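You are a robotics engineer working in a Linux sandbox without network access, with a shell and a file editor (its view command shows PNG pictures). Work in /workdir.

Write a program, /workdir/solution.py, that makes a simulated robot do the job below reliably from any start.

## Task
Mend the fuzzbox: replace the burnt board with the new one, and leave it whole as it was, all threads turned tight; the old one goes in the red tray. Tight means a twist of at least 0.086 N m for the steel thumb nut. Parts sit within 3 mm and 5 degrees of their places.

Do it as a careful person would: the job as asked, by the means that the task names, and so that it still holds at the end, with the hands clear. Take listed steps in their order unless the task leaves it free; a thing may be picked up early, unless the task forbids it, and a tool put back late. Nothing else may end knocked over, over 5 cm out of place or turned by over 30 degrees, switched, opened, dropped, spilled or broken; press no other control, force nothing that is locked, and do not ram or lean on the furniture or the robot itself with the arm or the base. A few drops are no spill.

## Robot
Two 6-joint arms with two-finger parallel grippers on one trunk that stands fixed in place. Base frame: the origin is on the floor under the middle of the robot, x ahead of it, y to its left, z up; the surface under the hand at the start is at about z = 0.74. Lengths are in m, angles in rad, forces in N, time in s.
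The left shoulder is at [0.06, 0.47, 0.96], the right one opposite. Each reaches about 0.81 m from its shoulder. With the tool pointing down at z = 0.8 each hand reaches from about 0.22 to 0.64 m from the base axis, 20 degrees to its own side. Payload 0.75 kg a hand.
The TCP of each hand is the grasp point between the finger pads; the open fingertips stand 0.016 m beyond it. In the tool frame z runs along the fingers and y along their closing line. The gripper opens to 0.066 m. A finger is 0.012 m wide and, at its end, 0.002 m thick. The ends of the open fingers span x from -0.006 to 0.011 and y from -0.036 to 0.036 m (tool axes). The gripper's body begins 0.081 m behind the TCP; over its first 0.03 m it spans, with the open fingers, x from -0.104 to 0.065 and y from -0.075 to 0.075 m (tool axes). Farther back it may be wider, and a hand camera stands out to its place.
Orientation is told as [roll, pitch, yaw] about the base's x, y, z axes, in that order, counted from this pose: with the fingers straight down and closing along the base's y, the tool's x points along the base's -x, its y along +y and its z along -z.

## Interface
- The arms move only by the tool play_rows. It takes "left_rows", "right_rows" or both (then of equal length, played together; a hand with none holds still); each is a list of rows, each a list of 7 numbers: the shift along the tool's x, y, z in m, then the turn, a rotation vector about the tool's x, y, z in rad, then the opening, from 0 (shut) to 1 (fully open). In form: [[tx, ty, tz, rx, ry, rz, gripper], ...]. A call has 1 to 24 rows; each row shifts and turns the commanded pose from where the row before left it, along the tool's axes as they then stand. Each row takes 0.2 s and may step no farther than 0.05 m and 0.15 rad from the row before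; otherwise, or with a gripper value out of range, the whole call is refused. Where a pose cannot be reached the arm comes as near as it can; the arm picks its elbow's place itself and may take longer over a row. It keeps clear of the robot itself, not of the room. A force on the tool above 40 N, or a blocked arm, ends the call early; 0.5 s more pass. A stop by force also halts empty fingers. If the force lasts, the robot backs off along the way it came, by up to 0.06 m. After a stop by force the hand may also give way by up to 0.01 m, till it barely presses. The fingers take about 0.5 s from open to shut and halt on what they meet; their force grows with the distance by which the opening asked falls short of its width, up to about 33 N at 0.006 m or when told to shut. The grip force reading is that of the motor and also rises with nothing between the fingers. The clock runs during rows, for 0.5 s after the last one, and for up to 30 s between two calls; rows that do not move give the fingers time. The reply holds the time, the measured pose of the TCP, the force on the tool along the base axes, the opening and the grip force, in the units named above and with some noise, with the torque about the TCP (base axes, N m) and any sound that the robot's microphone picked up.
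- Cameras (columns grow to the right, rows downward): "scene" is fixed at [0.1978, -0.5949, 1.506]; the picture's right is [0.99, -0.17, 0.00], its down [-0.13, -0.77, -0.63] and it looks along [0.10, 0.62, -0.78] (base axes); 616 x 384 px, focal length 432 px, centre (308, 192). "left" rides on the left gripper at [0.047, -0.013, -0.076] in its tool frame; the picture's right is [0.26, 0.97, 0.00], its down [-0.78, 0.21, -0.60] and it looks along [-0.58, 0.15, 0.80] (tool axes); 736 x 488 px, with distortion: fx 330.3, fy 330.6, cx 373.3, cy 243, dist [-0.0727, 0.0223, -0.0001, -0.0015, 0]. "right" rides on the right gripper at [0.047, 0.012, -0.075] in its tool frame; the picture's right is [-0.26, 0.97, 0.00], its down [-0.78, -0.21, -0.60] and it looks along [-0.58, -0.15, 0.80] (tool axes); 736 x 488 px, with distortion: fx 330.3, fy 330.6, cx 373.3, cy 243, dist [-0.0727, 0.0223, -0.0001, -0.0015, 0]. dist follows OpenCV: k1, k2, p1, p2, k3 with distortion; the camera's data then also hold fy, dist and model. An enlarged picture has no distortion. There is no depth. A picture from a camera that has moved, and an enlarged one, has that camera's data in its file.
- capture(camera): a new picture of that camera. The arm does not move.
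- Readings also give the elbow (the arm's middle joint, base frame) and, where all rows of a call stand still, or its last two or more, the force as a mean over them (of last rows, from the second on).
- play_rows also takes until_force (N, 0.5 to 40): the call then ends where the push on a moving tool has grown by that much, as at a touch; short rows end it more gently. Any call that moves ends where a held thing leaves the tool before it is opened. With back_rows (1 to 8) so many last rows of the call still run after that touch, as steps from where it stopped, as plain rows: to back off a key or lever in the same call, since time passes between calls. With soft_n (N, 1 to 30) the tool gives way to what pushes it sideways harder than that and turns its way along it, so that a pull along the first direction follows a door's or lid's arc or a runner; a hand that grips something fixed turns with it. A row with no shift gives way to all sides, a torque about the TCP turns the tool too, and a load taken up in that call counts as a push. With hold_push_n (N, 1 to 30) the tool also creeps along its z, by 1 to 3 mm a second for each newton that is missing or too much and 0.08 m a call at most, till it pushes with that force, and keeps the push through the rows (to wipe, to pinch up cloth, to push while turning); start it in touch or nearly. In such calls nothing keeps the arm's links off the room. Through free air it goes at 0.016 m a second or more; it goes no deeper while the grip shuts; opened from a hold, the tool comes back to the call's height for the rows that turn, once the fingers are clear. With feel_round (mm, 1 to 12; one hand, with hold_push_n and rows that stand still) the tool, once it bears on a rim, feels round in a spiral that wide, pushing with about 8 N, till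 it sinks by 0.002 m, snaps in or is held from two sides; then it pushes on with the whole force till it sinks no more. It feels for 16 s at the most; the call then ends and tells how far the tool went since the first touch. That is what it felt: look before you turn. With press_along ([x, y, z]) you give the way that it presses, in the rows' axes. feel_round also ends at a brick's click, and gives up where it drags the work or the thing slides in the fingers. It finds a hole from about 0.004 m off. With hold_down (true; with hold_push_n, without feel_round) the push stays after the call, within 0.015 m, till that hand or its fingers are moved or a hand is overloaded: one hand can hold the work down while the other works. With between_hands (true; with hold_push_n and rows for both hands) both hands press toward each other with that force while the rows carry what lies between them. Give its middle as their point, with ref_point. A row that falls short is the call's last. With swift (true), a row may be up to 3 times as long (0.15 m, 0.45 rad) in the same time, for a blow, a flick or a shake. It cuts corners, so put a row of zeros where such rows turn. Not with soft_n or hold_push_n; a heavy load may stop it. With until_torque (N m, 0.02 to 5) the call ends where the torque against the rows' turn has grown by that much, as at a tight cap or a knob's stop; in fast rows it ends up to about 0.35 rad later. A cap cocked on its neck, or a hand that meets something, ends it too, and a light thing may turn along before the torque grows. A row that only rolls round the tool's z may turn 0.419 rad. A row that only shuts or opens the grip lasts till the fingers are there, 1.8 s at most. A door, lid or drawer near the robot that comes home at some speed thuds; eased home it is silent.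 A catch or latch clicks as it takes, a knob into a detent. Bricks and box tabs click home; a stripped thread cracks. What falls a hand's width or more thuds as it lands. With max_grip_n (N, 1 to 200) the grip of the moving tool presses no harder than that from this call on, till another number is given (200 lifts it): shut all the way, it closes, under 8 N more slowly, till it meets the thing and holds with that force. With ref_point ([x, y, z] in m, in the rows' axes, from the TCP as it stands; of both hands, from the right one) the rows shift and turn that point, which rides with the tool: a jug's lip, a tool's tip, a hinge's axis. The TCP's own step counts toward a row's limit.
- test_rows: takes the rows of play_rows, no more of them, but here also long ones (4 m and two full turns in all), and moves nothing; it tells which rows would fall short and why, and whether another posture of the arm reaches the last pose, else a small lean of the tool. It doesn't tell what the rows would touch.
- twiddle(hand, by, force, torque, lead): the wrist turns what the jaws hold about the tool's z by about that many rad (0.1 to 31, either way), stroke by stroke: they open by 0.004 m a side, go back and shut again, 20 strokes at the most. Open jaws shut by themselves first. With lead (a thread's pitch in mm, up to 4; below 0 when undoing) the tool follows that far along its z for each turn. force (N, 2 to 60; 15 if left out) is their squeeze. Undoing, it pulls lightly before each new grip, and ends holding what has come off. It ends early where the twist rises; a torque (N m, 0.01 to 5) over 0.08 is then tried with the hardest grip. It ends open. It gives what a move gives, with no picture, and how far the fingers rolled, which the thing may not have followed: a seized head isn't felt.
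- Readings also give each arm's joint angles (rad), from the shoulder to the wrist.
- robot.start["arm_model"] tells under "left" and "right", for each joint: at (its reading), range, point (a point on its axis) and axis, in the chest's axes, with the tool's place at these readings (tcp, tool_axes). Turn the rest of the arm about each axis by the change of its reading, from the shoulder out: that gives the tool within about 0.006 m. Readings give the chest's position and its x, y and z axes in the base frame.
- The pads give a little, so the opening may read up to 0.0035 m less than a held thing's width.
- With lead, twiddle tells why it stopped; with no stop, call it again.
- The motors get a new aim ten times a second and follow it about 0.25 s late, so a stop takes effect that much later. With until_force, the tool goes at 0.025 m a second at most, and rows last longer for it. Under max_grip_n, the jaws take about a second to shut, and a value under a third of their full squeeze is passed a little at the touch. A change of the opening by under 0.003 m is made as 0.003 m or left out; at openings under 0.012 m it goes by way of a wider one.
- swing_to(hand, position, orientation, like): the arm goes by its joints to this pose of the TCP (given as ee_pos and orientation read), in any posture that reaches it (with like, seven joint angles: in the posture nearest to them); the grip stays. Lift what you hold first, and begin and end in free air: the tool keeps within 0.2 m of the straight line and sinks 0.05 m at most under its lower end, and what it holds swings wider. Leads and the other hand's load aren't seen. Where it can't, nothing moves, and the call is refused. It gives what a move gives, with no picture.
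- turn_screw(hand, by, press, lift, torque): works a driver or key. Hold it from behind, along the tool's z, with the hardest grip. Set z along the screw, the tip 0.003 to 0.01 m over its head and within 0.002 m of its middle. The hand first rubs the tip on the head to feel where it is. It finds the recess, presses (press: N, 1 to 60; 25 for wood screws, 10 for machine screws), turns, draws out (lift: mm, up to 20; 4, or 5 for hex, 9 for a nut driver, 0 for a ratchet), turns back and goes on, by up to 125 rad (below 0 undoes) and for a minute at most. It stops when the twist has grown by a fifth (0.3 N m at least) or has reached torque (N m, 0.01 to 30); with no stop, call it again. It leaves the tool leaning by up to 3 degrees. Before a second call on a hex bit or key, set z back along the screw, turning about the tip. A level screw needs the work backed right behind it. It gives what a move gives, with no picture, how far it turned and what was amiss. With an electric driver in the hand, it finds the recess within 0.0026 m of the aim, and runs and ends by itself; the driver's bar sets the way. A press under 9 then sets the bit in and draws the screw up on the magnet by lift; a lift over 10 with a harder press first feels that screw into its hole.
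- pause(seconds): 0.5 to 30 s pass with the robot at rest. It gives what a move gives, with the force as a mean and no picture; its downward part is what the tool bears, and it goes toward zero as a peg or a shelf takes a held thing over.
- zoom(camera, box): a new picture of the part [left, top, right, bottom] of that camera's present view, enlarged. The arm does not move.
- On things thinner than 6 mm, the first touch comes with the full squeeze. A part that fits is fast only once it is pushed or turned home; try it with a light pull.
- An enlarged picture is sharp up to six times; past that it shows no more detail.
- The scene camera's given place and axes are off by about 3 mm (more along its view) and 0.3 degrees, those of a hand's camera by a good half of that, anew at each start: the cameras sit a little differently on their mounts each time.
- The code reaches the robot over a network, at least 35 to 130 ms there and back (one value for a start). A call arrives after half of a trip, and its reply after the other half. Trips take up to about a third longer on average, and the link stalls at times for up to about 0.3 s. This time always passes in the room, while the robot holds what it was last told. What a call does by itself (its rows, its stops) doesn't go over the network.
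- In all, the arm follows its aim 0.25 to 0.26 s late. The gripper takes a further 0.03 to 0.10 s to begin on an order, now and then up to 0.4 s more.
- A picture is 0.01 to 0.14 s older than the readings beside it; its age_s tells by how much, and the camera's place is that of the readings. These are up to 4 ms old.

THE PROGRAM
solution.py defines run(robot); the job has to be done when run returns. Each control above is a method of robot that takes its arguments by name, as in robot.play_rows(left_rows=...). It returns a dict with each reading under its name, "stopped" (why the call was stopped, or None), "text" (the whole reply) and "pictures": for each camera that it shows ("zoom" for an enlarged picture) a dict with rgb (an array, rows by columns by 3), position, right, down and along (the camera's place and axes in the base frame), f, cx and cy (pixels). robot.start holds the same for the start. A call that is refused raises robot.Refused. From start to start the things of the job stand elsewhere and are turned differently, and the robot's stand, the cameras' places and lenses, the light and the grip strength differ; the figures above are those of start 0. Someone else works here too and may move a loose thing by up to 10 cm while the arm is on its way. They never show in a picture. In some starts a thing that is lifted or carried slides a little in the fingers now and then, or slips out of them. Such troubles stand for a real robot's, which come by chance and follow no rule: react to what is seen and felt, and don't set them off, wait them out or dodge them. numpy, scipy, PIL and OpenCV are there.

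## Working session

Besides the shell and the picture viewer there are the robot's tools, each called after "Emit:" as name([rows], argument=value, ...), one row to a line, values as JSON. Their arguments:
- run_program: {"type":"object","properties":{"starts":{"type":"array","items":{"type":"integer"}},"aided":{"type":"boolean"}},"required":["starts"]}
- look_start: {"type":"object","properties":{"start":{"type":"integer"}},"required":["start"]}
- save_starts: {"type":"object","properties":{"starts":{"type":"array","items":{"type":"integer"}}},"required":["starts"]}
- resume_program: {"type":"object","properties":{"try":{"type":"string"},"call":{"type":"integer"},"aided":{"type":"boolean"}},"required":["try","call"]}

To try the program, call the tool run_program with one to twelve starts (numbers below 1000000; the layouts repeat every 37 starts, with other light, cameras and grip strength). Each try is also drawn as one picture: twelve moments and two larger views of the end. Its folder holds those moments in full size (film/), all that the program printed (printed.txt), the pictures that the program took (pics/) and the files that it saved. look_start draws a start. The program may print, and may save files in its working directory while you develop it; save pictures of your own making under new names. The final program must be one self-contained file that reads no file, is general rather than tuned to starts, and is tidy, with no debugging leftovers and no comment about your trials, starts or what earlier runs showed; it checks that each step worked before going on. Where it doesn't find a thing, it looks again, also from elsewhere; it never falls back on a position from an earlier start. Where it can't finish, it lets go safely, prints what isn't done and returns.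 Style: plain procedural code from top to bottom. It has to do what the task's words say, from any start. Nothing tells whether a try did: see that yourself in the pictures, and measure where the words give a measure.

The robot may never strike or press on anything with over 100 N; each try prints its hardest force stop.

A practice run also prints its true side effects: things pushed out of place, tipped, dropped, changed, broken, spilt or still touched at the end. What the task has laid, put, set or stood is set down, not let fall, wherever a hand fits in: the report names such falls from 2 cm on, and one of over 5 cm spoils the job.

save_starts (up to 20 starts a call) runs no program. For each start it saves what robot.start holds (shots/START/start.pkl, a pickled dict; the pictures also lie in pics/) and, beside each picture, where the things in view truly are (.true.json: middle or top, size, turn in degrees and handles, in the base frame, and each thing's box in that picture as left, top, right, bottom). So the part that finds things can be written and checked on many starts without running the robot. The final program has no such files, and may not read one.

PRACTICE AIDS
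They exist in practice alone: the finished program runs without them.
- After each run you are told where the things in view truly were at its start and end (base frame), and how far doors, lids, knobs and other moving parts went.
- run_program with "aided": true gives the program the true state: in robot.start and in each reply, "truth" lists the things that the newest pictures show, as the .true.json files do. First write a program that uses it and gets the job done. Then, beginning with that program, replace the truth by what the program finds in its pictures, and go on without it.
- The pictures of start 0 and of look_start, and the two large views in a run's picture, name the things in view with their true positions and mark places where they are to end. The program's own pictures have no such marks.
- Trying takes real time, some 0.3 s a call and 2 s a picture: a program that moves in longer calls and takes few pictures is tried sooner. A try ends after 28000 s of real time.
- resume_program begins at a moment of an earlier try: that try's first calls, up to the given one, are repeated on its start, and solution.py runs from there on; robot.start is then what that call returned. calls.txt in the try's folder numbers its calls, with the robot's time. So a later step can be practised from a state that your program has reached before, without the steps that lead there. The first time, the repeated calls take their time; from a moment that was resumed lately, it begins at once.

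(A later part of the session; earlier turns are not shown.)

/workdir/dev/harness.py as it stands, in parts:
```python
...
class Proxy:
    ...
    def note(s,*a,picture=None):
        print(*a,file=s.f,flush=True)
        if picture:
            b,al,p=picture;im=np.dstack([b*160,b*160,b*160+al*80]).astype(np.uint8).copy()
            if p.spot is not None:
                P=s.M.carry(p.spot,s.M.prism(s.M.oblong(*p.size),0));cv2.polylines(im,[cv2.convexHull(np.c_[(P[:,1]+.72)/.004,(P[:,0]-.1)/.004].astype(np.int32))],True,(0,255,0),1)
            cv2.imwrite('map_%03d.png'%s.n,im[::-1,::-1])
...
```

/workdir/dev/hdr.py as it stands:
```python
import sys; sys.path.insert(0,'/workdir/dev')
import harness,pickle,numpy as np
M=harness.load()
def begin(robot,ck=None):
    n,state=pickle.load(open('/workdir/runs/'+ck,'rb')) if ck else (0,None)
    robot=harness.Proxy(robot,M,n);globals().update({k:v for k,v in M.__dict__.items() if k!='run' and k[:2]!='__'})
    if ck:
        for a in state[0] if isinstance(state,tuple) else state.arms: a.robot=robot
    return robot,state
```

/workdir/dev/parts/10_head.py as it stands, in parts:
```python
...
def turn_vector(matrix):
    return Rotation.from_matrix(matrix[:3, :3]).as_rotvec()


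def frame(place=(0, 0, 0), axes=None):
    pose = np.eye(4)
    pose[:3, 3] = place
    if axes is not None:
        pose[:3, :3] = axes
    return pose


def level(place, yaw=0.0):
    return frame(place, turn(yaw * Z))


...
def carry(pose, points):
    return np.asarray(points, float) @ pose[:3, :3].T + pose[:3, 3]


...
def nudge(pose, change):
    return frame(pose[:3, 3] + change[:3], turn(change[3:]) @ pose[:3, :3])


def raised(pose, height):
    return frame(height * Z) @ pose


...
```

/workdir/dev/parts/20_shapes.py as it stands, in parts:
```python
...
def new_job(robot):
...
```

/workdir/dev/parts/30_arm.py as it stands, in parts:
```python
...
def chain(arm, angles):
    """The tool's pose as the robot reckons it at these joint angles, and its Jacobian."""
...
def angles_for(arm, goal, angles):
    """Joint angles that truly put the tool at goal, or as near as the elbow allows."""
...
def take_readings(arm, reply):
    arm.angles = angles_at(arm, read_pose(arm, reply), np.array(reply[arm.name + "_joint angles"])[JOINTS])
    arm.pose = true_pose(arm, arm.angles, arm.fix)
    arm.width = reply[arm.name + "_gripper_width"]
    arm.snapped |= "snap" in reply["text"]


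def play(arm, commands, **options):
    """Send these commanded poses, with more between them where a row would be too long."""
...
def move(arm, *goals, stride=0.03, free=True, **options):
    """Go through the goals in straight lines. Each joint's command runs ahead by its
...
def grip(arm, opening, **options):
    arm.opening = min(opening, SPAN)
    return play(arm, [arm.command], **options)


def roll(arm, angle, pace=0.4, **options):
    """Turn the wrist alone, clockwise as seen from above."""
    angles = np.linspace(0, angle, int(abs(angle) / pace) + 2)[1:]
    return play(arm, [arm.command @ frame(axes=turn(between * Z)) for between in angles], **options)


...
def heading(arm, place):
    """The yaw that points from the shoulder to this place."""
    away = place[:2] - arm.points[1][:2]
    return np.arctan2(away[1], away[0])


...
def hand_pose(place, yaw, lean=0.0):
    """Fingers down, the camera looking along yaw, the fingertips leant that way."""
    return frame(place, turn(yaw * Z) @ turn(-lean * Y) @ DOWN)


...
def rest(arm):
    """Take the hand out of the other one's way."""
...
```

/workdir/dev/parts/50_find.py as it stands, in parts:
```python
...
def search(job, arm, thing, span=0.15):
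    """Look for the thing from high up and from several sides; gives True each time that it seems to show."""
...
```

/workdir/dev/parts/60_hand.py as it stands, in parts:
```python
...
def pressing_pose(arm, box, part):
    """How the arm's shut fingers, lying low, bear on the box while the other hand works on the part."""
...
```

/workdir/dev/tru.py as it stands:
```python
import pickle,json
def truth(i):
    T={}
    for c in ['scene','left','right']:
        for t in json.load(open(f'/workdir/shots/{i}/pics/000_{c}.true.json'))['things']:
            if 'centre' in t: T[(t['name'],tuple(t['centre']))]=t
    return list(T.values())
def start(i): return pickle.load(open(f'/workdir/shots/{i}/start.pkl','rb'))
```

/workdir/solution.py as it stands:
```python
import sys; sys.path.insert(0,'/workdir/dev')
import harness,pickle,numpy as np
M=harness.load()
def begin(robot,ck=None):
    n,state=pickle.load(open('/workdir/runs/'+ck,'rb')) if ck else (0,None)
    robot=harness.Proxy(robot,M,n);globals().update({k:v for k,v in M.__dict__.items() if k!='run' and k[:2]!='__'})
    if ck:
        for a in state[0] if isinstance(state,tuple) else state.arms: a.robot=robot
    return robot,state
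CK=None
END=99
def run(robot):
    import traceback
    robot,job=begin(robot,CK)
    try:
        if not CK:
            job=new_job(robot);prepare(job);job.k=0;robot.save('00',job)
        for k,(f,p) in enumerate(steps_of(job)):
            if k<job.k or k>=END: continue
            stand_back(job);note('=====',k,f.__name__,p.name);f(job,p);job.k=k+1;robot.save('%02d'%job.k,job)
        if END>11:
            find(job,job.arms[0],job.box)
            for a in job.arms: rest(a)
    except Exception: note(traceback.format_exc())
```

```bash
cd /workdir; cat dev/hdr.py > solution.py; cat >> solution.py <<'E'
def probe(arm,tag):
    P=arm.pose;m=[];arm.sag=np.array([0,-.014,-.008,0,0,0])
    for d in([.02,.02,.03,.1,.1,.1],[0]*6,[-.02,-.02,-.03,-.1,-.1,-.1],[0]*6):
        g=nudge(P,np.array(d,float));move(arm,g,stride=.006,free=False);take_readings(arm,arm.robot.pause(seconds=.5));m.append(angles_for(arm,g,arm.angles)-arm.angles)
    note('>>',tag,((arm.sag+np.mean(m,0))*1e3).round(1))
def swing(arm,angles):
    c=chain(arm,angles+arm.sag)[0]
    r=arm.robot.swing_to(hand=arm.name,position=c[:3,3].tolist(),orientation=Rotation.from_matrix(c[:3,:3]@DOWN).as_euler('xyz').tolist(),like=np.insert(angles,2,0).tolist())
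    take_readings(arm,r);arm.command=c;note('>> swung',((arm.angles-angles)*1e3).round(1))
def run(robot):
    robot,job=begin(robot);job=new_job(robot);a,b=job.arms
    rest(b);g=hand_pose([.42,.1,.9],-.8);move(a,g);q=angles_for(a,g,a.angles)
    probe(a,'fresh');probe(b,'b fresh')
    for k in range(2):
        move(a,raised(g,.03));move(a,g,free=False)
        r=move(a,raised(g,-.04),frame([-.05,0,0])@g,g,free=False,until_force=.5)
        if not r['stopped']: r=roll(a,2,until_torque=.02)
        if not r['stopped']:
            h=hand_pose([.4,.19,.75],-.8);move(a,raised(h,.15));move(a,raised(h,.03));r=move(a,raised(h,-.02),stride=.003,free=False,until_force=6);move(a,raised(h,.15),free=False)
        note('>> stopped',r['stopped']);move(a,g,free=False)
        probe(a,'after stop');probe(b,'b after stop')
    swing(a,q+[.3,0,.3,0,0,0]);swing(a,q);probe(a,'after swing');probe(b,'b after swing')
    box=level([.41,.042,DECK],-1.64);p=raised(pressing_pose(a,box,job.knobs[1]),.08)
    bearing=heading(a,carry(p,-WRIST*Z));q2=angles_for(a,p,np.array([-bearing,.3,1.8,0,-.8,0]));note('>>',q2)
    swing(a,q2);swing(a,q);probe(a,'after swing')
    move(a,frame([.3,-.3,0])@g,free=False);play(a,[frame([.06,-.06,0])@a.command]);move(a,g,free=False);probe(a,'after out of reach');probe(b,'b after')
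    swing(a,q);probe(a,'after swing')
    def test(arm,*goals):
        rows=[];c=arm.command
        for g in goals: s=inv(c)@g;rows.append(np.r_[s[:3,3],turn_vector(s),.5].tolist());c=g
        return robot.r.test_rows(**{arm.name+'_rows':rows})['text']
    for y in(0,.15,.3,.45):
        for x in(.19,.21,.23,.25,.27):
            h=hand_pose([x,y,.752],heading(a,np.array([x,y])));note('>>',x,y,test(a,raised(h,.15),h)[:230])
E
```

```text
(no output)
```

Emit:
run_program(starts=[8], aided=true)

```text
start 8: the program ran to its end; ended at 183 s after 134 calls; force stops 0; side effects: none; picture: runs/031_start8/film.png
truly, at the start (base frame, m): fuzzbox case middle [0.41, 0.042, 0.769], turned -94.0 degrees; fuzzbox cover middle [0.41, 0.042, 0.793], turned -94.0 degrees; new board middle [0.49, 0.33, 0.756], turned -61.0 degrees; steel thumb nut middle [0.4, 0.1, 0.789], turned -94.0 degrees; steel thumb nut middle [0.391, -0.014, 0.789], turned -94.0 degrees; cream pedal knob middle [0.449, 0.063, 0.793], turned -94.0 degrees; cream pedal knob middle [0.446, 0.015, 0.793], turned -94.0 degrees; red tray top [0.503, -0.265, 0.744], turned -81.0 degrees; blue spares tray middle [0.49, 0.33, 0.746], turned -61.0 degrees; red tray middle [0.503, -0.265, 0.752], turned -81.0 degrees; fuzzbox leaflet middle [0.721, 0.031, 0.873], turned -99.0 degrees
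truly, at the end (base frame, m): fuzzbox case middle [0.41, 0.042, 0.769], turned -94.0 degrees; fuzzbox cover middle [0.41, 0.042, 0.793], turned -94.0 degrees; new board middle [0.49, 0.33, 0.756], turned -61.0 degrees; steel thumb nut middle [0.4, 0.1, 0.789], turned -94.0 degrees; steel thumb nut middle [0.391, -0.014, 0.789], turned -94.0 degrees; cream pedal knob middle [0.449, 0.063, 0.793], turned -94.0 degrees; cream pedal knob middle [0.446, 0.015, 0.793], turned -94.0 degrees; red tray top [0.503, -0.265, 0.744], turned -81.0 degrees; blue spares tray middle [0.49, 0.33, 0.746], turned -61.0 degrees; fuzzbox leaflet middle [0.721, 0.031, 0.873], turned -99.0 degrees; red tray middle [0.503, -0.265, 0.752], turned -81.0 degrees; red patch lead middle [0.742, 0.38, 0.748]
```

```bash
cd /workdir; grep -B1 swing_to runs/031*/log.txt | sed 's/position=.*like=[^]]*\]//' | cut -c1-260;  grep '>>' runs/031*/log.txt
```

```text
>> b after stop [ -7.2  -1.5 -22.    2.4   6.8 -14.9]
59 93s swing l swing_to  [253.6  87.6 829.9] F [ 1 -1  2] Tz 0.03 w 66.0/0
>> swung [ 2.8 -6.1 -9.2  0.6 -3.5  1.6]
60 94s swing l swing_to  [420.2 104.  899.3] F [-8  8  0] Tz -0.04 w 66.0/0
--
>> [ 0.9723  0.4566  2.0144  0.6175 -0.4882 -0.4167]
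77 122s swing l swing_to  [412.2  53.7 869.8] F [ 6 -6 -6] Tz -0.05 w 66.0/0
>> swung [-5.6 17.4 -9.1  0.8  8.3  4.5]
78 124s swing l swing_to  [416.7  99.5 899.4] F [-9  9 -1] Tz -0.05 w 66.0/0
--
>> b after [ -5.5  -0.9 -21.9   1.3   6.3 -11.1]
106 170s swing l swing_to  [420.4 102.  891.4] F [ 2 -2 -2] Tz 0.1 w 66.0/0
>> fresh [  0.9 -19.9 -12.8  -0.    2.1   0.5]
>> b fresh [  1.9 -12.4  -5.5  -1.9  -0.6   1.2]
>> stopped stopped in row 3 (left hand): the force on the tool changed by as much as was asked; the commanded pose now lies on the row's line, as far along as the tool got
>> after stop [ 0.6 -0.8  9.3 -0.8 -2.6 -1.1]
>> b after stop [ -2.5  -5.9 -15.    1.    3.6  -8.1]
>> stopped stopped in row 3 (left hand): the force on the tool changed by as much as was asked; the commanded pose now lies on the row's line, as far along as the tool got
>> after stop [-0.8 10.7 -5.3  0.3  6.5 -0.3]
>> b after stop [ -7.2  -1.5 -22.    2.4   6.8 -14.9]
>> swung [ 2.8 -6.1 -9.2  0.6 -3.5  1.6]
>> swung [-4.6 -5.9 12.9 -3.  -1.9  0. ]
>> after swing [  0.3 -22.1 -10.1  -0.5   0.8   0.5]
>> b after swing [ -8.1  -0.1 -23.1   2.    7.  -15.2]
>> [ 0.9723  0.4566  2.0144  0.6175 -0.4882 -0.4167]
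>> swung [-5.6 17.4 -9.1  0.8  8.3  4.5]
>> swung [ 5.3 -5.4 11.6 -0.1 -4.3 -7.6]
>> after swing [  0.  -22.7  -8.6  -0.3  -1.    1.5]
>> after out of reach [  0.7 -22.   -8.5  -5.8  -0.3   0.1]
>> b after [ -5.5  -0.9 -21.9   1.3   6.3 -11.1]
>> swung [-4.7 18.2 -2.7  3.8  3.6  2.7]
>> after swing [  0.7 -23.6  -8.   -0.   -1.3  -0.2]
>> 0.19 0 left hand would fall short: row 2 (row 2: the arm would meet the robot's body; short by 0.102 m and 0.0 rad; no clear posture reaches the last pose from here)
>> 0.21 0 left hand would fall short: row 2 (row 2: the arm would meet the robot's body; short by 0.102 m and 0.0 rad; no clear posture reaches the last pose from here)
>> 0.23 0 left hand would fall short: row 2 (row 2: the arm would meet the robot's body; short by 0.064 m and 0.0 rad; no clear posture reaches the last pose from here; it does with the tool turned by [-0.087, 0.244, 0.0] rad about the base
>> 0.25 0 left hand would fall short: row 2 (row 2: the arm would meet the robot's body; short by 0.011 m and 0.0 rad; no clear posture reaches the last pose from here; it does with the tool turned by [-0.105, 0.244, 0.0] rad about the base
>> 0.27 0 every row is in reach
>> 0.19 0.15 left hand would fall short: row 2 (row 2: the arm would meet the robot's body; short by 0.102 m and 0.0 rad; no clear posture reaches the last pose from here)
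>> 0.21 0.15 left hand would fall short: row 2 (row 2: the arm would meet the robot's body; short by 0.102 m and 0.0 rad; no clear posture reaches the last pose from here)
>> 0.23 0.15 left hand would fall short: row 2 (row 2: the arm would meet the robot's body; short by 0.061 m and 0.0 rad; no clear posture reaches the last pose from here; it does with the tool turned by [0.07, 0.244, 0.0] rad about the base a
>> 0.25 0.15 every row is in reach
>> 0.27 0.15 every row is in reach
>> 0.19 0.3 left hand would fall short: row 2 (row 2: the arm would meet the robot's body; short by 0.102 m and 0.0 rad; no clear posture reaches the last pose from here)
>> 0.21 0.3 left hand would fall short: row 2 (row 2: the arm would meet the robot's body; short by 0.098 m and 0.0 rad; no clear posture reaches the last pose from here)
>> 0.23 0.3 left hand would fall short: row 2 (row 2: the arm would meet the robot's body; short by 0.052 m and 0.0 rad; no clear posture reaches the last pose from here; it does with the tool turned by [-0.192, 0.192, 0.0] rad about the base
>> 0.25 0.3 every row is in reach
>> 0.27 0.3 every row is in reach
>> 0.19 0.45 left hand would fall short: row 2 (row 2: the arm would meet the robot's body; short by 0.101 m and 0.0 rad; no clear posture reaches the last pose from here)
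>> 0.21 0.45 left hand would fall short: row 2 (row 2: the arm would meet the robot's body; short by 0.079 m and 0.0 rad; no clear posture reaches the last pose from here; it does with the tool turned by [-0.314, 0.419, 0.0] rad about the base
>> 0.23 0.45 left hand would fall short: row 2 (row 2: the arm would meet the robot's body; short by 0.049 m and 0.0 rad; no clear posture reaches the last pose from here; it does with the tool turned by [-0.157, 0.209, 0.0] rad about the base
>> 0.25 0.45 every row is in reach
>> 0.27 0.45 every row is in reach
```

```bash
cd /workdir; python3 - <<'E'
s=open('solution.py').read()
s=s[:s.index('def run(')]+'''
def run(robot):
    import re
    robot,job=begin(robot);job=new_job(robot);a,b=job.arms;rest(b);L=[]
    def test(arm,*goals):
        rows=[];c=arm.command
        for g in goals: s=inv(c)@g;rows.append(np.r_[s[:3,3],turn_vector(s),arm.opening/SPAN].tolist());c=g
        return robot.r.test_rows(**{arm.name+'_rows':rows})['text']
    for arm in (a,b):
      s=arm.side
      for lean,yaws,zs in((0,np.arange(-3.4,1.5,.6),(.74,.76,.80,.83,.86,.89)),(1.1,np.arange(-1.8,-.2,.3),(.74,.77,.8,.85))):
        p=hand_pose([.42,.1*s,.92],-1.*s,lean);arm.opening=0 if lean else .04;grip(arm,arm.opening)
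        swing(arm,angles_for(arm,p,np.array([.8,.3,1.8,0,-.8 if lean else 1,0])))
        for yaw in yaws:
            o=[]
            for z in zs:
                h=hand_pose([.36,.05*s,z],yaw*s,lean);t=test(arm,h,frame(-.22*X)@h)
                m=re.search(r'row 2: (.*?); short by ([\\d.]+)',t);x=.14+float(m[2]) if m and 'body' in m[1] and 'row 1' not in t else np.nan
                o.append(x);L.append((s,h,x,t))
            note('>>',s,lean,round(yaw,1),np.array(o))
      swing(arm,angles_for(arm,hand_pose([.3,.38*s,.97],-.4*s),np.array([.4,.3,1.8,0,1,0])))
    pickle.dump(L,open('z.pkl','wb'))
'''
open('solution.py','w').write(s)
E
```

```text
(no output)
```

Emit:
run_program(starts=[8], aided=true)

```text
start 8: the program ran to its end; ended at 29 s after 167 calls; force stops 0; side effects: none; picture: runs/032_start8/film.png
truly, at the start (base frame, m): fuzzbox case middle [0.41, 0.042, 0.769], turned -94.0 degrees; fuzzbox cover middle [0.41, 0.042, 0.793], turned -94.0 degrees; new board middle [0.49, 0.33, 0.756], turned -61.0 degrees; steel thumb nut middle [0.4, 0.1, 0.789], turned -94.0 degrees; steel thumb nut middle [0.391, -0.014, 0.789], turned -94.0 degrees; cream pedal knob middle [0.449, 0.063, 0.793], turned -94.0 degrees; cream pedal knob middle [0.446, 0.015, 0.793], turned -94.0 degrees; red tray top [0.503, -0.265, 0.744], turned -81.0 degrees; blue spares tray middle [0.49, 0.33, 0.746], turned -61.0 degrees; red tray middle [0.503, -0.265, 0.752], turned -81.0 degrees; fuzzbox leaflet middle [0.721, 0.031, 0.873], turned -99.0 degrees
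truly, at the end (base frame, m): fuzzbox case middle [0.41, 0.042, 0.769], turned -94.0 degrees; fuzzbox cover middle [0.41, 0.042, 0.793], turned -94.0 degrees; new board middle [0.49, 0.33, 0.756], turned -61.0 degrees; steel thumb nut middle [0.4, 0.1, 0.789], turned -94.0 degrees; steel thumb nut middle [0.391, -0.014, 0.789], turned -94.0 degrees; cream pedal knob middle [0.449, 0.063, 0.793], turned -94.0 degrees; cream pedal knob middle [0.446, 0.015, 0.793], turned -94.0 degrees; red tray top [0.503, -0.265, 0.744], turned -81.0 degrees; blue spares tray middle [0.49, 0.33, 0.746], turned -61.0 degrees; red tray middle [0.503, -0.265, 0.752], turned -81.0 degrees
```

```bash
cd /workdir; grep '>>' runs/032*/log.txt
```

```text
>> swung [-1.7 -4.7  8.6 -1.8  4.4  5.4]
>> 1 0 -3.4 [0.28  0.216 0.209 0.195   nan   nan]
>> 1 0 -2.8 [0.279 0.221 0.213 0.198   nan   nan]
>> 1 0 -2.2 [0.253 0.248 0.226 0.208   nan   nan]
>> 1 0 -1.6 [0.255 0.255 0.223 0.21    nan   nan]
>> 1 0 -1.0 [0.25  0.249 0.226 0.21    nan   nan]
>> 1 0 -0.4 [0.243 0.236 0.213 0.202   nan   nan]
>> 1 0 0.2 [0.239 0.233 0.205 0.197   nan   nan]
>> 1 0 0.8 [0.245 0.243 0.222 0.209   nan   nan]
>> 1 0 1.4 [0.255 0.254 0.224 0.21    nan   nan]
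>> swung [ 4.1 15.4 -7.8 -0.5  4.2 -1.5]
>> 1 1.1 -1.8 [0.239 0.239 0.236 0.182]
>> 1 1.1 -1.5 [0.26  0.259 0.259 0.209]
>> 1 1.1 -1.2 [0.282 0.28  0.28  0.236]
>> 1 1.1 -0.9 [0.317 0.294 0.294 0.258]
>> 1 1.1 -0.6 [0.35  0.308 0.297 0.273]
>> 1 1.1 -0.3 [  nan 0.348 0.29  0.282]
>> swung [ 5.5 -0.4 -4.6 -4.5 -5.6  7.8]
>> swung [-0.8 -5.5 17.8 -1.9 -2.8 11.5]
>> -1 0 -3.4 [0.28  0.216 0.209 0.195   nan   nan]
>> -1 0 -2.8 [0.279 0.221 0.213 0.198   nan   nan]
>> -1 0 -2.2 [0.253 0.248 0.226 0.208   nan   nan]
>> -1 0 -1.6 [0.255 0.255 0.223 0.21    nan   nan]
>> -1 0 -1.0 [0.25  0.249 0.224 0.21    nan   nan]
>> -1 0 -0.4 [0.243 0.236 0.213 0.202   nan   nan]
>> -1 0 0.2 [0.239 0.233 0.205 0.197   nan   nan]
>> -1 0 0.8 [0.243 0.243 0.222 0.209   nan   nan]
>> -1 0 1.4 [0.255 0.254 0.224 0.21    nan   nan]
>> swung [ 6.6 19.3 -9.3 -4.9 10.3  0.8]
>> -1 1.1 -1.8 [0.239 0.239 0.236 0.182]
>> -1 1.1 -1.5 [0.26  0.26  0.259 0.208]
>> -1 1.1 -1.2 [0.282 0.282 0.281 0.236]
>> -1 1.1 -0.9 [0.317 0.294 0.294 0.258]
>> -1 1.1 -0.6 [0.35  0.308 0.298 0.273]
>> -1 1.1 -0.3 [  nan 0.349 0.29  0.282]
>> swung [ 7.3  8.6 -6.3 -6.   2.5 11.3]
```

```bash
cd /workdir; cat > /tmp/v2.py <<'E'
import sys;sys.path.insert(0,'/workdir/dev')
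from tru import *
R=[]
for i in range(37):
    T={t['name']:t for t in truth(i)}
    f=lambda k:'%6.3f %6.3f %5d'%(*T[k]['centre'][:2],T[k]['yaw']) if k in T else '-'
    R.append((f('fuzzbox case'),i,f('new board'),f('red tray')))
for r in sorted(R):print(r[1],r[0],r[2],r[3],sep='\t')
E
python3 /tmp/v2.py
```

```text
0	 0.316  0.018   -61	 0.265  0.317  -118	 0.332 -0.265  -101
18	 0.320 -0.033  -115	 0.387  0.217  -114	 0.351 -0.284   -68
32	 0.323  0.050   -52	 0.372  0.397   -85	 0.316 -0.175   -91
9	 0.326  0.006   -75	 0.278  0.297  -106	 0.340 -0.292   -68
35	 0.326  0.034   -82	 0.343  0.340   -63	 0.383 -0.304   -75
1	 0.339 -0.075  -105	 0.336  0.152  -120	 0.323 -0.363   -94
23	 0.341 -0.008   -82	 0.323  0.227  -105	 0.360 -0.341   -84
11	 0.346  0.043   -67	 0.386  0.328   -67	 0.273 -0.167  -104
14	 0.350  0.077  -108	 0.367  0.357   -66	 0.402 -0.187   -62
13	 0.352  0.002   -58	 0.364  0.326   -70	 0.322 -0.244   -74
4	 0.355  0.114   -72	 0.402  0.414   -66	 0.390 -0.202   -91
17	 0.358 -0.062   -97	 0.355  0.224  -122	 0.357 -0.322  -116
29	 0.366  0.045   -90	 0.388  0.283   -67	 0.395 -0.265  -125
3	 0.367  0.067  -103	 0.383  0.364  -109	 0.326 -0.176   -59
20	 0.380  0.014   -67	 0.319  0.315   -82	 0.347 -0.288   -98
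19	 0.382 -0.059   -79	 0.346  0.239   -68	 0.273 -0.281   -74
10	 0.384 -0.001   -97	 0.311  0.288  -122	 0.266 -0.239   -82
22	 0.387  0.120   -80	 0.266  0.356   -65	 0.309 -0.131  -104
25	 0.389  0.114   -80	 0.318  0.412   -68	 0.287 -0.153  -120
21	 0.397  0.016   -92	 0.384  0.346   -64	 0.447 -0.277   -80
30	 0.398 -0.030  -105	 0.360  0.207  -123	 0.406 -0.286  -110
27	 0.400 -0.058  -108	 0.399  0.270   -53	 0.430 -0.310   -76
31	 0.402  0.060  -109	 0.373  0.382   -72	 0.338 -0.173   -56
16	 0.407  0.048  -101	 0.324  0.390  -117	 0.426 -0.252  -113
8	 0.410  0.042   -94	 0.490  0.330   -61	 0.503 -0.265   -81
5	 0.420 -0.045   -90	 0.327  0.264  -101	 0.375 -0.354   -87
24	 0.425  0.023   -80	 0.393  0.258   -86	 0.414 -0.281   -94
7	 0.432  0.033  -120	 0.419  0.271   -74	 0.476 -0.246   -73
33	 0.439  0.109  -104	 0.328  0.388  -113	 0.331 -0.177   -54
12	 0.444  0.118   -98	 0.454  0.408   -84	 0.489 -0.123   -53
2	 0.444 -0.020  -105	 0.366  0.285  -127	 0.493 -0.293  -116
28	 0.445  0.016   -87	 0.479  0.284   -83	 0.462 -0.274   -79
15	 0.457  0.026   -96	 0.498  0.343   -82	-
36	 0.462  0.112  -102	 0.454  0.445  -105	 0.434 -0.161  -111
34	 0.466  0.138   -83	 0.499  0.401  -120	 0.422 -0.173   -71
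6	 0.471 -0.040   -73	 0.388  0.227  -104	 0.392 -0.266   -96
26	 0.479  0.078  -107	 0.501  0.405  -123	 0.500 -0.195   -68
```

```bash
cd /workdir; ls; ls dev dev/parts; wc -l dev/parts/*; cat dev/parts/10_head.py dev/parts/20_shapes.py
```

```text
dev
pics
runs
shots
solution.py
start0
dev:
__pycache__
an1.py
an2.py
an3.py
an4.py
an5.py
ba.py
base0.py
dbg.py
ed.py
eng.py
fing.py
go.sh
harness.py
hdr.py
kin.py
lay.py
lg.sh
main.py
mont.py
parts
sh1.py
show.py
tru.py
vis0.py
x1.py

dev/parts:
10_head.py
20_shapes.py
30_arm.py
40_vis.py
50_find.py
60_hand.py
70_job.py
   98 dev/parts/10_head.py
   99 dev/parts/20_shapes.py
  207 dev/parts/30_arm.py
  140 dev/parts/40_vis.py
  184 dev/parts/50_find.py
  187 dev/parts/60_hand.py
  192 dev/parts/70_job.py
 1107 total
"""Mend the fuzzbox: take it apart, swap the board and put it together again.

Poses are 4 x 4 matrices in the base frame. A thing's shape is a list of convex
solids, whose outlines are fitted to the edges in the hand cameras' pictures.
"""
from types import SimpleNamespace

import cv2
import numpy as np
from numpy.linalg import inv, norm
from scipy.optimize import least_squares
from scipy.spatial.transform import Rotation

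X, Y, Z = np.eye(3)
DOWN = np.diag([-1.0, 1.0, -1.0])  # tool axes with the fingers straight down
JOINTS = [0, 1, 3, 4, 5, 6]
STICTION = np.array([0.0045, 0.013, 0.007, 0.002, 0.003, 0.005])  # rad that a joint trails its command
STIFFNESS = np.array([80.0, 245.0, 215.0, 58.0, 92.0, 40.0])  # N m for each rad that it is held back
REACH = 0.565  # shoulder to wrist, with the elbow still well bent
WRIST = 0.2  # wrist to TCP
TIP = 0.016  # TCP to fingertips
PINCH = np.array([0.002, 0, 0.010])  # where the pads take hold, in tool axes
MAX_LEAN = 0.6
SPAN = 0.066  # full opening
TABLE = 0.74
DECK = TABLE + 0.043  # top face of the cover on the closed box
THREAD = 0.0046  # how far a nut rises before it is free
LEAD = 0.0008 / (2 * np.pi)  # and how far for each rad
STROKE = 5.5  # turn of the wrist for each grip on a nut
TRAVEL = 0.865  # height of the TCP between places


# ---------------------------------------------------------------- geometry

def turn(vector):
    return cv2.Rodrigues(np.asarray(vector, float))[0]


def turn_vector(matrix):
    return Rotation.from_matrix(matrix[:3, :3]).as_rotvec()


def frame(place=(0, 0, 0), axes=None):
    pose = np.eye(4)
    pose[:3, 3] = place
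    if axes is not None:
        pose[:3, :3] = axes
    return pose


def level(place, yaw=0.0):
    return frame(place, turn(yaw * Z))


def yaw_of(pose):
    return np.arctan2(pose[1, 0], pose[0, 0])


def wrap(angle):
    return (angle + np.pi) % (2 * np.pi) - np.pi


def carry(pose, points):
    return np.asarray(points, float) @ pose[:3, :3].T + pose[:3, 3]


def difference(pose, other):
    """Shift and turn vector that lead from other to pose."""
    return np.r_[pose[:3, 3] - other[:3, 3], turn_vector(pose @ inv(other))]


def nudge(pose, change):
    return frame(pose[:3, 3] + change[:3], turn(change[3:]) @ pose[:3, :3])


def raised(pose, height):
    return frame(height * Z) @ pose


def prism(plan, *heights):
    return np.array([[x, y, z] for z in heights for x, y in plan])


def circle(radius, x=0.0, y=0.0):
    return [(x + radius * np.cos(a), y + radius * np.sin(a)) for a in np.arange(32) * np.pi / 16]


def oblong(length, width, radius=0.0, x=0.0, y=0.0):
    arc = np.linspace(0, np.pi / 2, 4 if radius else 1)
    return [(x + i * (length / 2 - radius * (1 - np.cos(a))), y + j * (width / 2 - radius * (1 - np.sin(a))))
            for i in (-1, 1) for j in (-1, 1) for a in arc]


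def require(condition, trouble):
    if not condition:
        raise RuntimeError(trouble)


# ---------------------------------------------------------------- shapes
# A shape lists its solids from front to back, each as (points, cue, traits...). The cue tells how the
# logarithms of red, green and blue step up across the outline, going in; a solid without one only hides
# what follows. Of a "top" solid only the upper edge counts, and what follows a "hollow" one lies inside it.

CUES = {"pink": (1, -2, 1), "green": (-1, 2, -1), "warm": (1.5, 0, -1.5), "red": (1.5, -1.5, 0),
        "pale": (-2, 1, 1.5), "dark": (-0.4, -0.4, -0.4), "any": (0, 0, 0)}

# The box's frame lies in the middle of the cover's top face, y toward the knobs.
STUDS = [(-0.057, -0.014), (0.057, -0.014)]
SHAFTS = [(-0.024, 0.038), (0.024, 0.038)]
SWITCH = (0.0, -0.030)

BUTTON = [(prism(circle(0.0063, *SWITCH), 0.023), "green"), (prism(circle(0.009, *SWITCH), 0, 0.023), None)]
CLOSED = BUTTON + [(np.vstack([prism(oblong(0.145, 0.12), 0), prism(oblong(0.143, 0.118), -0.04)]), "pink", "top")]
COVER = BUTTON + [(prism(oblong(0.145, 0.12), -0.003, 0), "pink")]
PINS = [(prism(circle(0.0035, *at), -0.035, 0.014), None) for at in STUDS + SHAFTS]
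FLOOR = prism(oblong(0.1342, 0.1091, 0.003), -0.0352)
CASE = PINS + [(prism(circle(0.0085, *at), -0.035, -0.011), None) for at in SHAFTS] + [
    (prism(oblong(0.1452, 0.12, 0.006), -0.04, -0.0041), "pink", "top", "hollow"), (FLOOR, None, "hollow"),
    (prism(oblong(0.139, 0.1145, 0.003), -0.0025), "green", "hollow"), (FLOOR, "green")]
NUT = [(prism(circle(0.0106), 0.0125), "pale", "hollow"), (prism(circle(0.0028), 0.013), "dark")]
KNOB = [(prism(circle(0.0088), 0.016), "pale"), (prism(circle(0.0097), 0.0006, 0.0147), "any")]
FITTED_NUT = [(prism(circle(0.0106), 0.0125), "green"), (prism(circle(0.011), 0, 0.013), None)]
STUD_TIP = [(np.vstack([prism(circle(0.0018), 0.0125), prism(circle(0.0023), 0, 0.01)]), "green")]
SHAFT_TIP = [(prism(circle(0.002), 0.0147), "green")]
FITTED_KNOB = [(prism(circle(0.0097), 0.0006, 0.0147), "green")]
TRAY = [(prism(oblong(0.14, 0.11, 0.0075), 0.003, 0.0225), "warm", "top")]

HANDLE = prism(oblong(0.0196, 0.0156), 0.0096, 0.0242)
PLATE = prism(oblong(0.0759, 0.0459), 0.008, 0.0096)
CAPACITORS = [(prism(circle(0.004, 0.028, y), 0.0096, 0.018), None) for y in (-0.012, 0.012)]
RESISTORS = [(prism(oblong(0.009, 0.003, 0.001, -0.028, y), 0.0116), "red") for y in (-0.015, -0.005, 0.005, 0.015)]
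NEW_BOARD = [(HANDLE, "warm")] + CAPACITORS + RESISTORS + [(PLATE, "green")]
BURNT_BOARD = [(HANDLE, None)] + CAPACITORS + [(PLATE, "dark")]

# One finger with a margin, as two solids; y counts from its pad.
FINGER = [np.array([(0.009, -0.001, 0.019), (-0.0035, -0.001, 0.019), (0.009, 0.003, 0.019), (-0.014, -0.001, -0.06),
                    (0.025, -0.001, -0.06), (0.025, 0.036, -0.06), (-0.014, 0.036, -0.06)]),
          np.array([(0.021, 0.014, -0.028), (0.021, 0.03, -0.028), (0.028, 0.05, -0.045), (-0.02, 0.03, -0.03),
                    (-0.02, 0.05, -0.06), (0.028, 0.0, -0.06), (0.028, 0.05, -0.06)])]




def shifted(shape, pose):
    return [(carry(pose, solid), *rest) for solid, *rest in shape]


# ---------------------------------------------------------------- things

def new_thing(name, shape, size, level_z=TABLE, **facts):
    """size is the thing's length and width, level_z the height of its frame when it stands on the table."""
    return SimpleNamespace(name=name, shape=shape, size=size, level_z=level_z, round=size[0] == size[1],
                           pose=None, spot=None, fitted=False, **facts)


def new_part(name, shape, size, seat, pinch, width, depth, fitted_shape=(), pin=(), level_z=TABLE):
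    """seat is the part's place in the box's frame and depth how far above it the part begins to go in.
    It is gripped at pinch, in its own frame, and the opening then reads width."""
    part = new_thing(name, shape, size, level_z, seat=frame(seat), pinch=np.array(pinch), width=width, depth=depth,
                     fitted_shape=shifted(fitted_shape, frame(seat)), pin=shifted(pin, frame([*seat[:2], 0])),
                     in_hand=None)
    part.fitted = True
    return part


def new_job(robot):
    job = SimpleNamespace(
        arms=[new_arm(robot, "left"), new_arm(robot, "right")],
        box=new_thing("the fuzzbox", None, (0.151, 0.12), DECK),
        tray=new_thing("the red tray", TRAY, (0.14, 0.11)),
        knobs=[new_part(f"the {side} knob", KNOB, (0.02, 0.02), (*at, 0.002), (0, 0, 0.009), 0.018, 0.013,
                        FITTED_KNOB, SHAFT_TIP)
               for side, at in zip(("left", "right"), SHAFTS)],
        nuts=[new_part(f"the {side} nut", NUT, (0.022, 0.022), (*at, 0), (0, 0, 0.0095), 0.02, 0.013,
                       FITTED_NUT, STUD_TIP)
              for side, at in zip(("left", "right"), STUDS)],
        cover=new_part("the cover", COVER, (0.145, 0.12), (0, 0, 0), (*SWITCH, 0.012), 0.012, 0.017,
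                       level_z=TABLE + 0.003),
        burnt=new_part("the burnt board", BURNT_BOARD, (0.076, 0.046), (0, -0.02, -0.036), (0, 0, 0.019), 0.015, 0.008),
        spare=new_part("the new board", NEW_BOARD, (0.076, 0.046), (0, -0.02, -0.036), (0, 0, 0.019), 0.015, 0.008),
        drawn=np.zeros(3))
    job.things = [job.box, job.tray, *job.knobs, *job.nuts, job.cover, job.burnt, job.spare]
    job.arms[0].other, job.arms[1].other = job.arms[::-1]
    set_fitted(job, job.spare, False)
    return job


def set_fitted(job, part, fitted):
    part.fitted = fitted
    on_top = [solid for small in job.nuts + job.knobs if small.fitted for solid in small.fitted_shape]
    job.box.shape = on_top + CLOSED if job.cover.fitted else CASE


def pose_of(job, thing):
    return job.box.pose @ thing.seat if thing.fitted else thing.pose
```

```bash
cd /workdir; cat dev/parts/30_arm.py
```

```text
# ---------------------------------------------------------------- arms

def new_arm(robot, name):
    """Everything known of one arm. fix holds what calibration finds: offsets of
    the six joints, a shift of the base, and a shift and turn of the camera."""
    model, chest = robot.start["arm_model"][name], np.array(robot.start["chest position"])
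    axes = np.array(model["axis"])[JOINTS]
    arm = SimpleNamespace(
        robot=robot, name=name, side=1 if name == "left" else -1, zero=np.array(model["at"])[JOINTS],
        points=np.array(model["point"])[JOINTS] + chest, axes=axes / norm(axes, axis=1)[:, None],
        tool=frame(model["tcp"] + chest, Rotation.from_matrix(np.transpose(model["tool_axes"])).as_matrix()),
        fix=np.zeros(15), lead=np.zeros(6), sag=np.array([0, -0.014, -0.008, 0, 0, 0]), opening=SPAN,
        held=None, pressing=False, snapped=False)
    arm.mount = inv(read_pose(arm, robot.start)) @ camera_pose(robot.start["pictures"][name])
    take_readings(arm, robot.start)
    arm.command = chain(arm, arm.angles + arm.sag)[0]
    return arm


def read_pose(arm, reply):
    axes = Rotation.from_euler("xyz", reply[arm.name + "_orientation"]).as_matrix() @ DOWN
    return frame(reply[arm.name + "_ee_pos"], axes)


def camera_pose(picture):
    axes = np.transpose([picture[key] for key in ("right", "down", "along")])
    return frame(picture["position"], Rotation.from_matrix(axes).as_matrix())


def chain(arm, angles):
    """The tool's pose as the robot reckons it at these joint angles, and its Jacobian."""
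    pose, points, axes = np.eye(4), [], []
    for point, axis, angle in zip(arm.points, arm.axes, angles - arm.zero):
        points.append(carry(pose, point))
        axes.append(pose[:3, :3] @ axis)
        spin = turn(axis * angle)
        pose = pose @ frame(point - spin @ point, spin)
    pose = pose @ arm.tool
    return pose, np.hstack([np.cross(axes, pose[:3, 3] - points), axes]).T


def true_pose(arm, angles, fix):
    return frame(fix[6:9]) @ chain(arm, angles + fix[:6])[0]


def true_camera(arm, angles, fix):
    return true_pose(arm, angles, fix) @ nudge(arm.mount, fix[9:])


def angles_at(arm, reading, rough):
    """Joint angles near the rough ones that agree with a pose as it was read."""
    pose, rates = chain(arm, rough)
    weight = np.array([20, 20, 20, 2, 2, 2])
    rates = rates * weight[:, None]
    return rough + np.linalg.solve(rates.T @ rates + np.eye(6), rates.T @ (difference(reading, pose) * weight))


def angles_for(arm, goal, angles):
    """Joint angles that truly put the tool at goal, or as near as the elbow allows."""
    for _ in range(25):
        pose, rates = chain(arm, angles + arm.fix[:6])
        weight = np.array([1, 1, 1, 0.05, 0.05, 0.05])
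        miss, rates = difference(goal, frame(arm.fix[6:9]) @ pose) * weight, rates * weight[:, None]
        step = np.linalg.lstsq(rates, miss, rcond=None)[0]
        if angles[2] + step[2] < 0.42:
            bend, column = 0.42 - angles[2], rates[:, 2].copy()
            rates[:, 2] = 0
            step = np.linalg.lstsq(rates, miss - bend * column, rcond=None)[0]
            step[2] = bend
        angles = angles + step * 0.3 / max(0.3, np.abs(step).max())
        if np.abs(step).max() < 1e-4:
            break
    return angles


def take_readings(arm, reply):
    arm.angles = angles_at(arm, read_pose(arm, reply), np.array(reply[arm.name + "_joint angles"])[JOINTS])
    arm.pose = true_pose(arm, arm.angles, arm.fix)
    arm.width = reply[arm.name + "_gripper_width"]
    arm.snapped |= "snap" in reply["text"]


def play(arm, commands, **options):
    """Send these commanded poses, with more between them where a row would be too long."""
    rows = []
    for command in commands:
        start, way = arm.command, difference(command, arm.command)
        only_rolls = norm(way[:3]) + norm(np.cross(way[3:], start[:3, 2])) < 1e-7
        count = int(max(norm(way[:3]) / 0.048, norm(way[3:]) / (0.41 if only_rolls else 0.145))) + 1
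        for share in np.arange(1, count + 1) / count:
            step = inv(arm.command) @ nudge(start, way * share)
            rows.append(np.r_[step[:3, 3], turn_vector(step), arm.opening / SPAN].round(7).tolist())
            arm.command = nudge(start, way * share)
    for first in range(0, len(rows), 24):
        reply = arm.robot.play_rows(**{arm.name + "_rows": rows[first:first + 24]}, **options)
        take_readings(arm, reply)
        if reply["stopped"] or "out of reach" in reply["text"]:
            arm.command = chain(arm, arm.angles if reply["stopped"] else arm.angles + arm.sag + arm.lead)[0]
            break
    return reply


def move(arm, *goals, stride=0.03, free=True, **options):
    """Go through the goals in straight lines. Each joint's command runs ahead by its
    friction; in free air, what is missed at the end corrects the following moves."""
    pose, angles, commands = arm.pose, arm.angles, []
    for goal in goals:
        spin = (facing(arm, goal) - facing(arm, pose)) * np.r_[0, 0, 0, Z]
        way = difference(nudge(goal, -spin), pose)
        count = int(max(norm(way[:3]) / stride, norm((way + spin)[3:]) / 0.12)) + 1
        shares = list(np.arange(1, count + 1) / count)
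        if goal is goals[-1] and norm(way[:3]) > 0.008 * count:
            shares[-1:] = [1 - 0.4 / count, 1 - 0.12 / count, 1]
        for share in shares:
            following = angles_for(arm, nudge(nudge(pose, way * share), spin * share), angles)
            arm.lead = np.clip(arm.lead + 2.5 * (following - angles), -STICTION, STICTION)
            angles = following
            commands.append(chain(arm, angles + arm.lead + arm.sag)[0])
        pose = goal
    reply = play(arm, commands, **options)
    if free and np.abs(angles - arm.angles).max() < 0.04:
        arm.sag = arm.sag + 0.5 * (angles - arm.angles)
    return reply


def glide(arm, goal):
    """Go to the goal joint by joint, which also leads through a straight wrist."""
    bearing = heading(arm, carry(goal, -WRIST * Z))
    roll = facing(arm, goal) - bearing
    seeds = [np.array([-arm.side * bearing, 0.3, 1.8, 0, bend, arm.side * roll]) for bend in (1.0, -0.8)]
    angles = min((angles_for(arm, goal, seed) for seed in seeds), key=lambda found: abs(found[3]))
    count = int(norm(angles - arm.angles) / 0.1) + 2
    play(arm, [chain(arm, between + arm.sag)[0] for between in np.linspace(arm.angles, angles, count)[1:]])


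def grip(arm, opening, **options):
    arm.opening = min(opening, SPAN)
    return play(arm, [arm.command], **options)


def roll(arm, angle, pace=0.4, **options):
    """Turn the wrist alone, clockwise as seen from above."""
    angles = np.linspace(0, angle, int(abs(angle) / pace) + 2)[1:]
    return play(arm, [arm.command @ frame(axes=turn(between * Z)) for between in angles], **options)


def bear(arm, angles, force, **options):
    """Push with this force on what holds the hand at these joint angles."""
    arm.lead = np.zeros(6)
    command = chain(arm, angles + arm.sag + chain(arm, angles)[1][:3].T @ force / STIFFNESS)[0]
    way = difference(command, arm.command)
    count = int(norm(way[:3]) / 0.006) + 1
    return play(arm, [nudge(arm.command, way * k / count) for k in range(1, count + 1)], **options)


def heading(arm, place):
    """The yaw that points from the shoulder to this place."""
    away = place[:2] - arm.points[1][:2]
    return np.arctan2(away[1], away[0])


def facing(arm, pose):
    """The hand's yaw, counted so that the wrist's roll stays within its range."""
    bearing = heading(arm, carry(pose, -WRIST * Z))
    return bearing + wrap(np.arctan2(-pose[0, 1], pose[1, 1]) - bearing)


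def stretch(arm, pose):
    return norm(carry(pose, -WRIST * Z) - arm.points[1] - arm.fix[6:9])


def hand_pose(place, yaw, lean=0.0):
    """Fingers down, the camera looking along yaw, the fingertips leant that way."""
    return frame(place, turn(yaw * Z) @ turn(-lean * Y) @ DOWN)


def travel(arm, goal):
    """Go to the goal over the top of everything on the table."""
    ends = [raised(pose, max(0.0, TRAVEL - pose[2, 3])) for pose in (arm.pose, goal)]
    if norm(difference(goal, arm.pose) * [1, 1, 0, 0.1, 0.1, 0.1]) < 0.015:
        ends = []
    move(arm, *ends, goal)


def descend(arm, goal):
    travel(arm, raised(goal, 0.03))
    for height in (0.016, 0.006, 0):
        move(arm, raised(goal, height), stride=0.004)


def rest(arm):
    """Take the hand out of the other one's way."""
    home = hand_pose([0.3, 0.38 * arm.side, 0.97], -0.4 * arm.side)
    if arm.pressing:
        bear(arm, arm.angles, 0 * Z)
        move(arm, raised(arm.pose, 0.012), raised(arm.pose @ frame(-0.06 * Z), 0.05), stride=0.015, free=False)
        glide(arm, home)
        arm.pressing = False
    elif norm(difference(home, arm.pose)[:3]) > 0.04:
        travel(arm, home)


def stand_back(job):
    for arm in sorted(job.arms, key=lambda either: either.pressing):
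        rest(arm)
```

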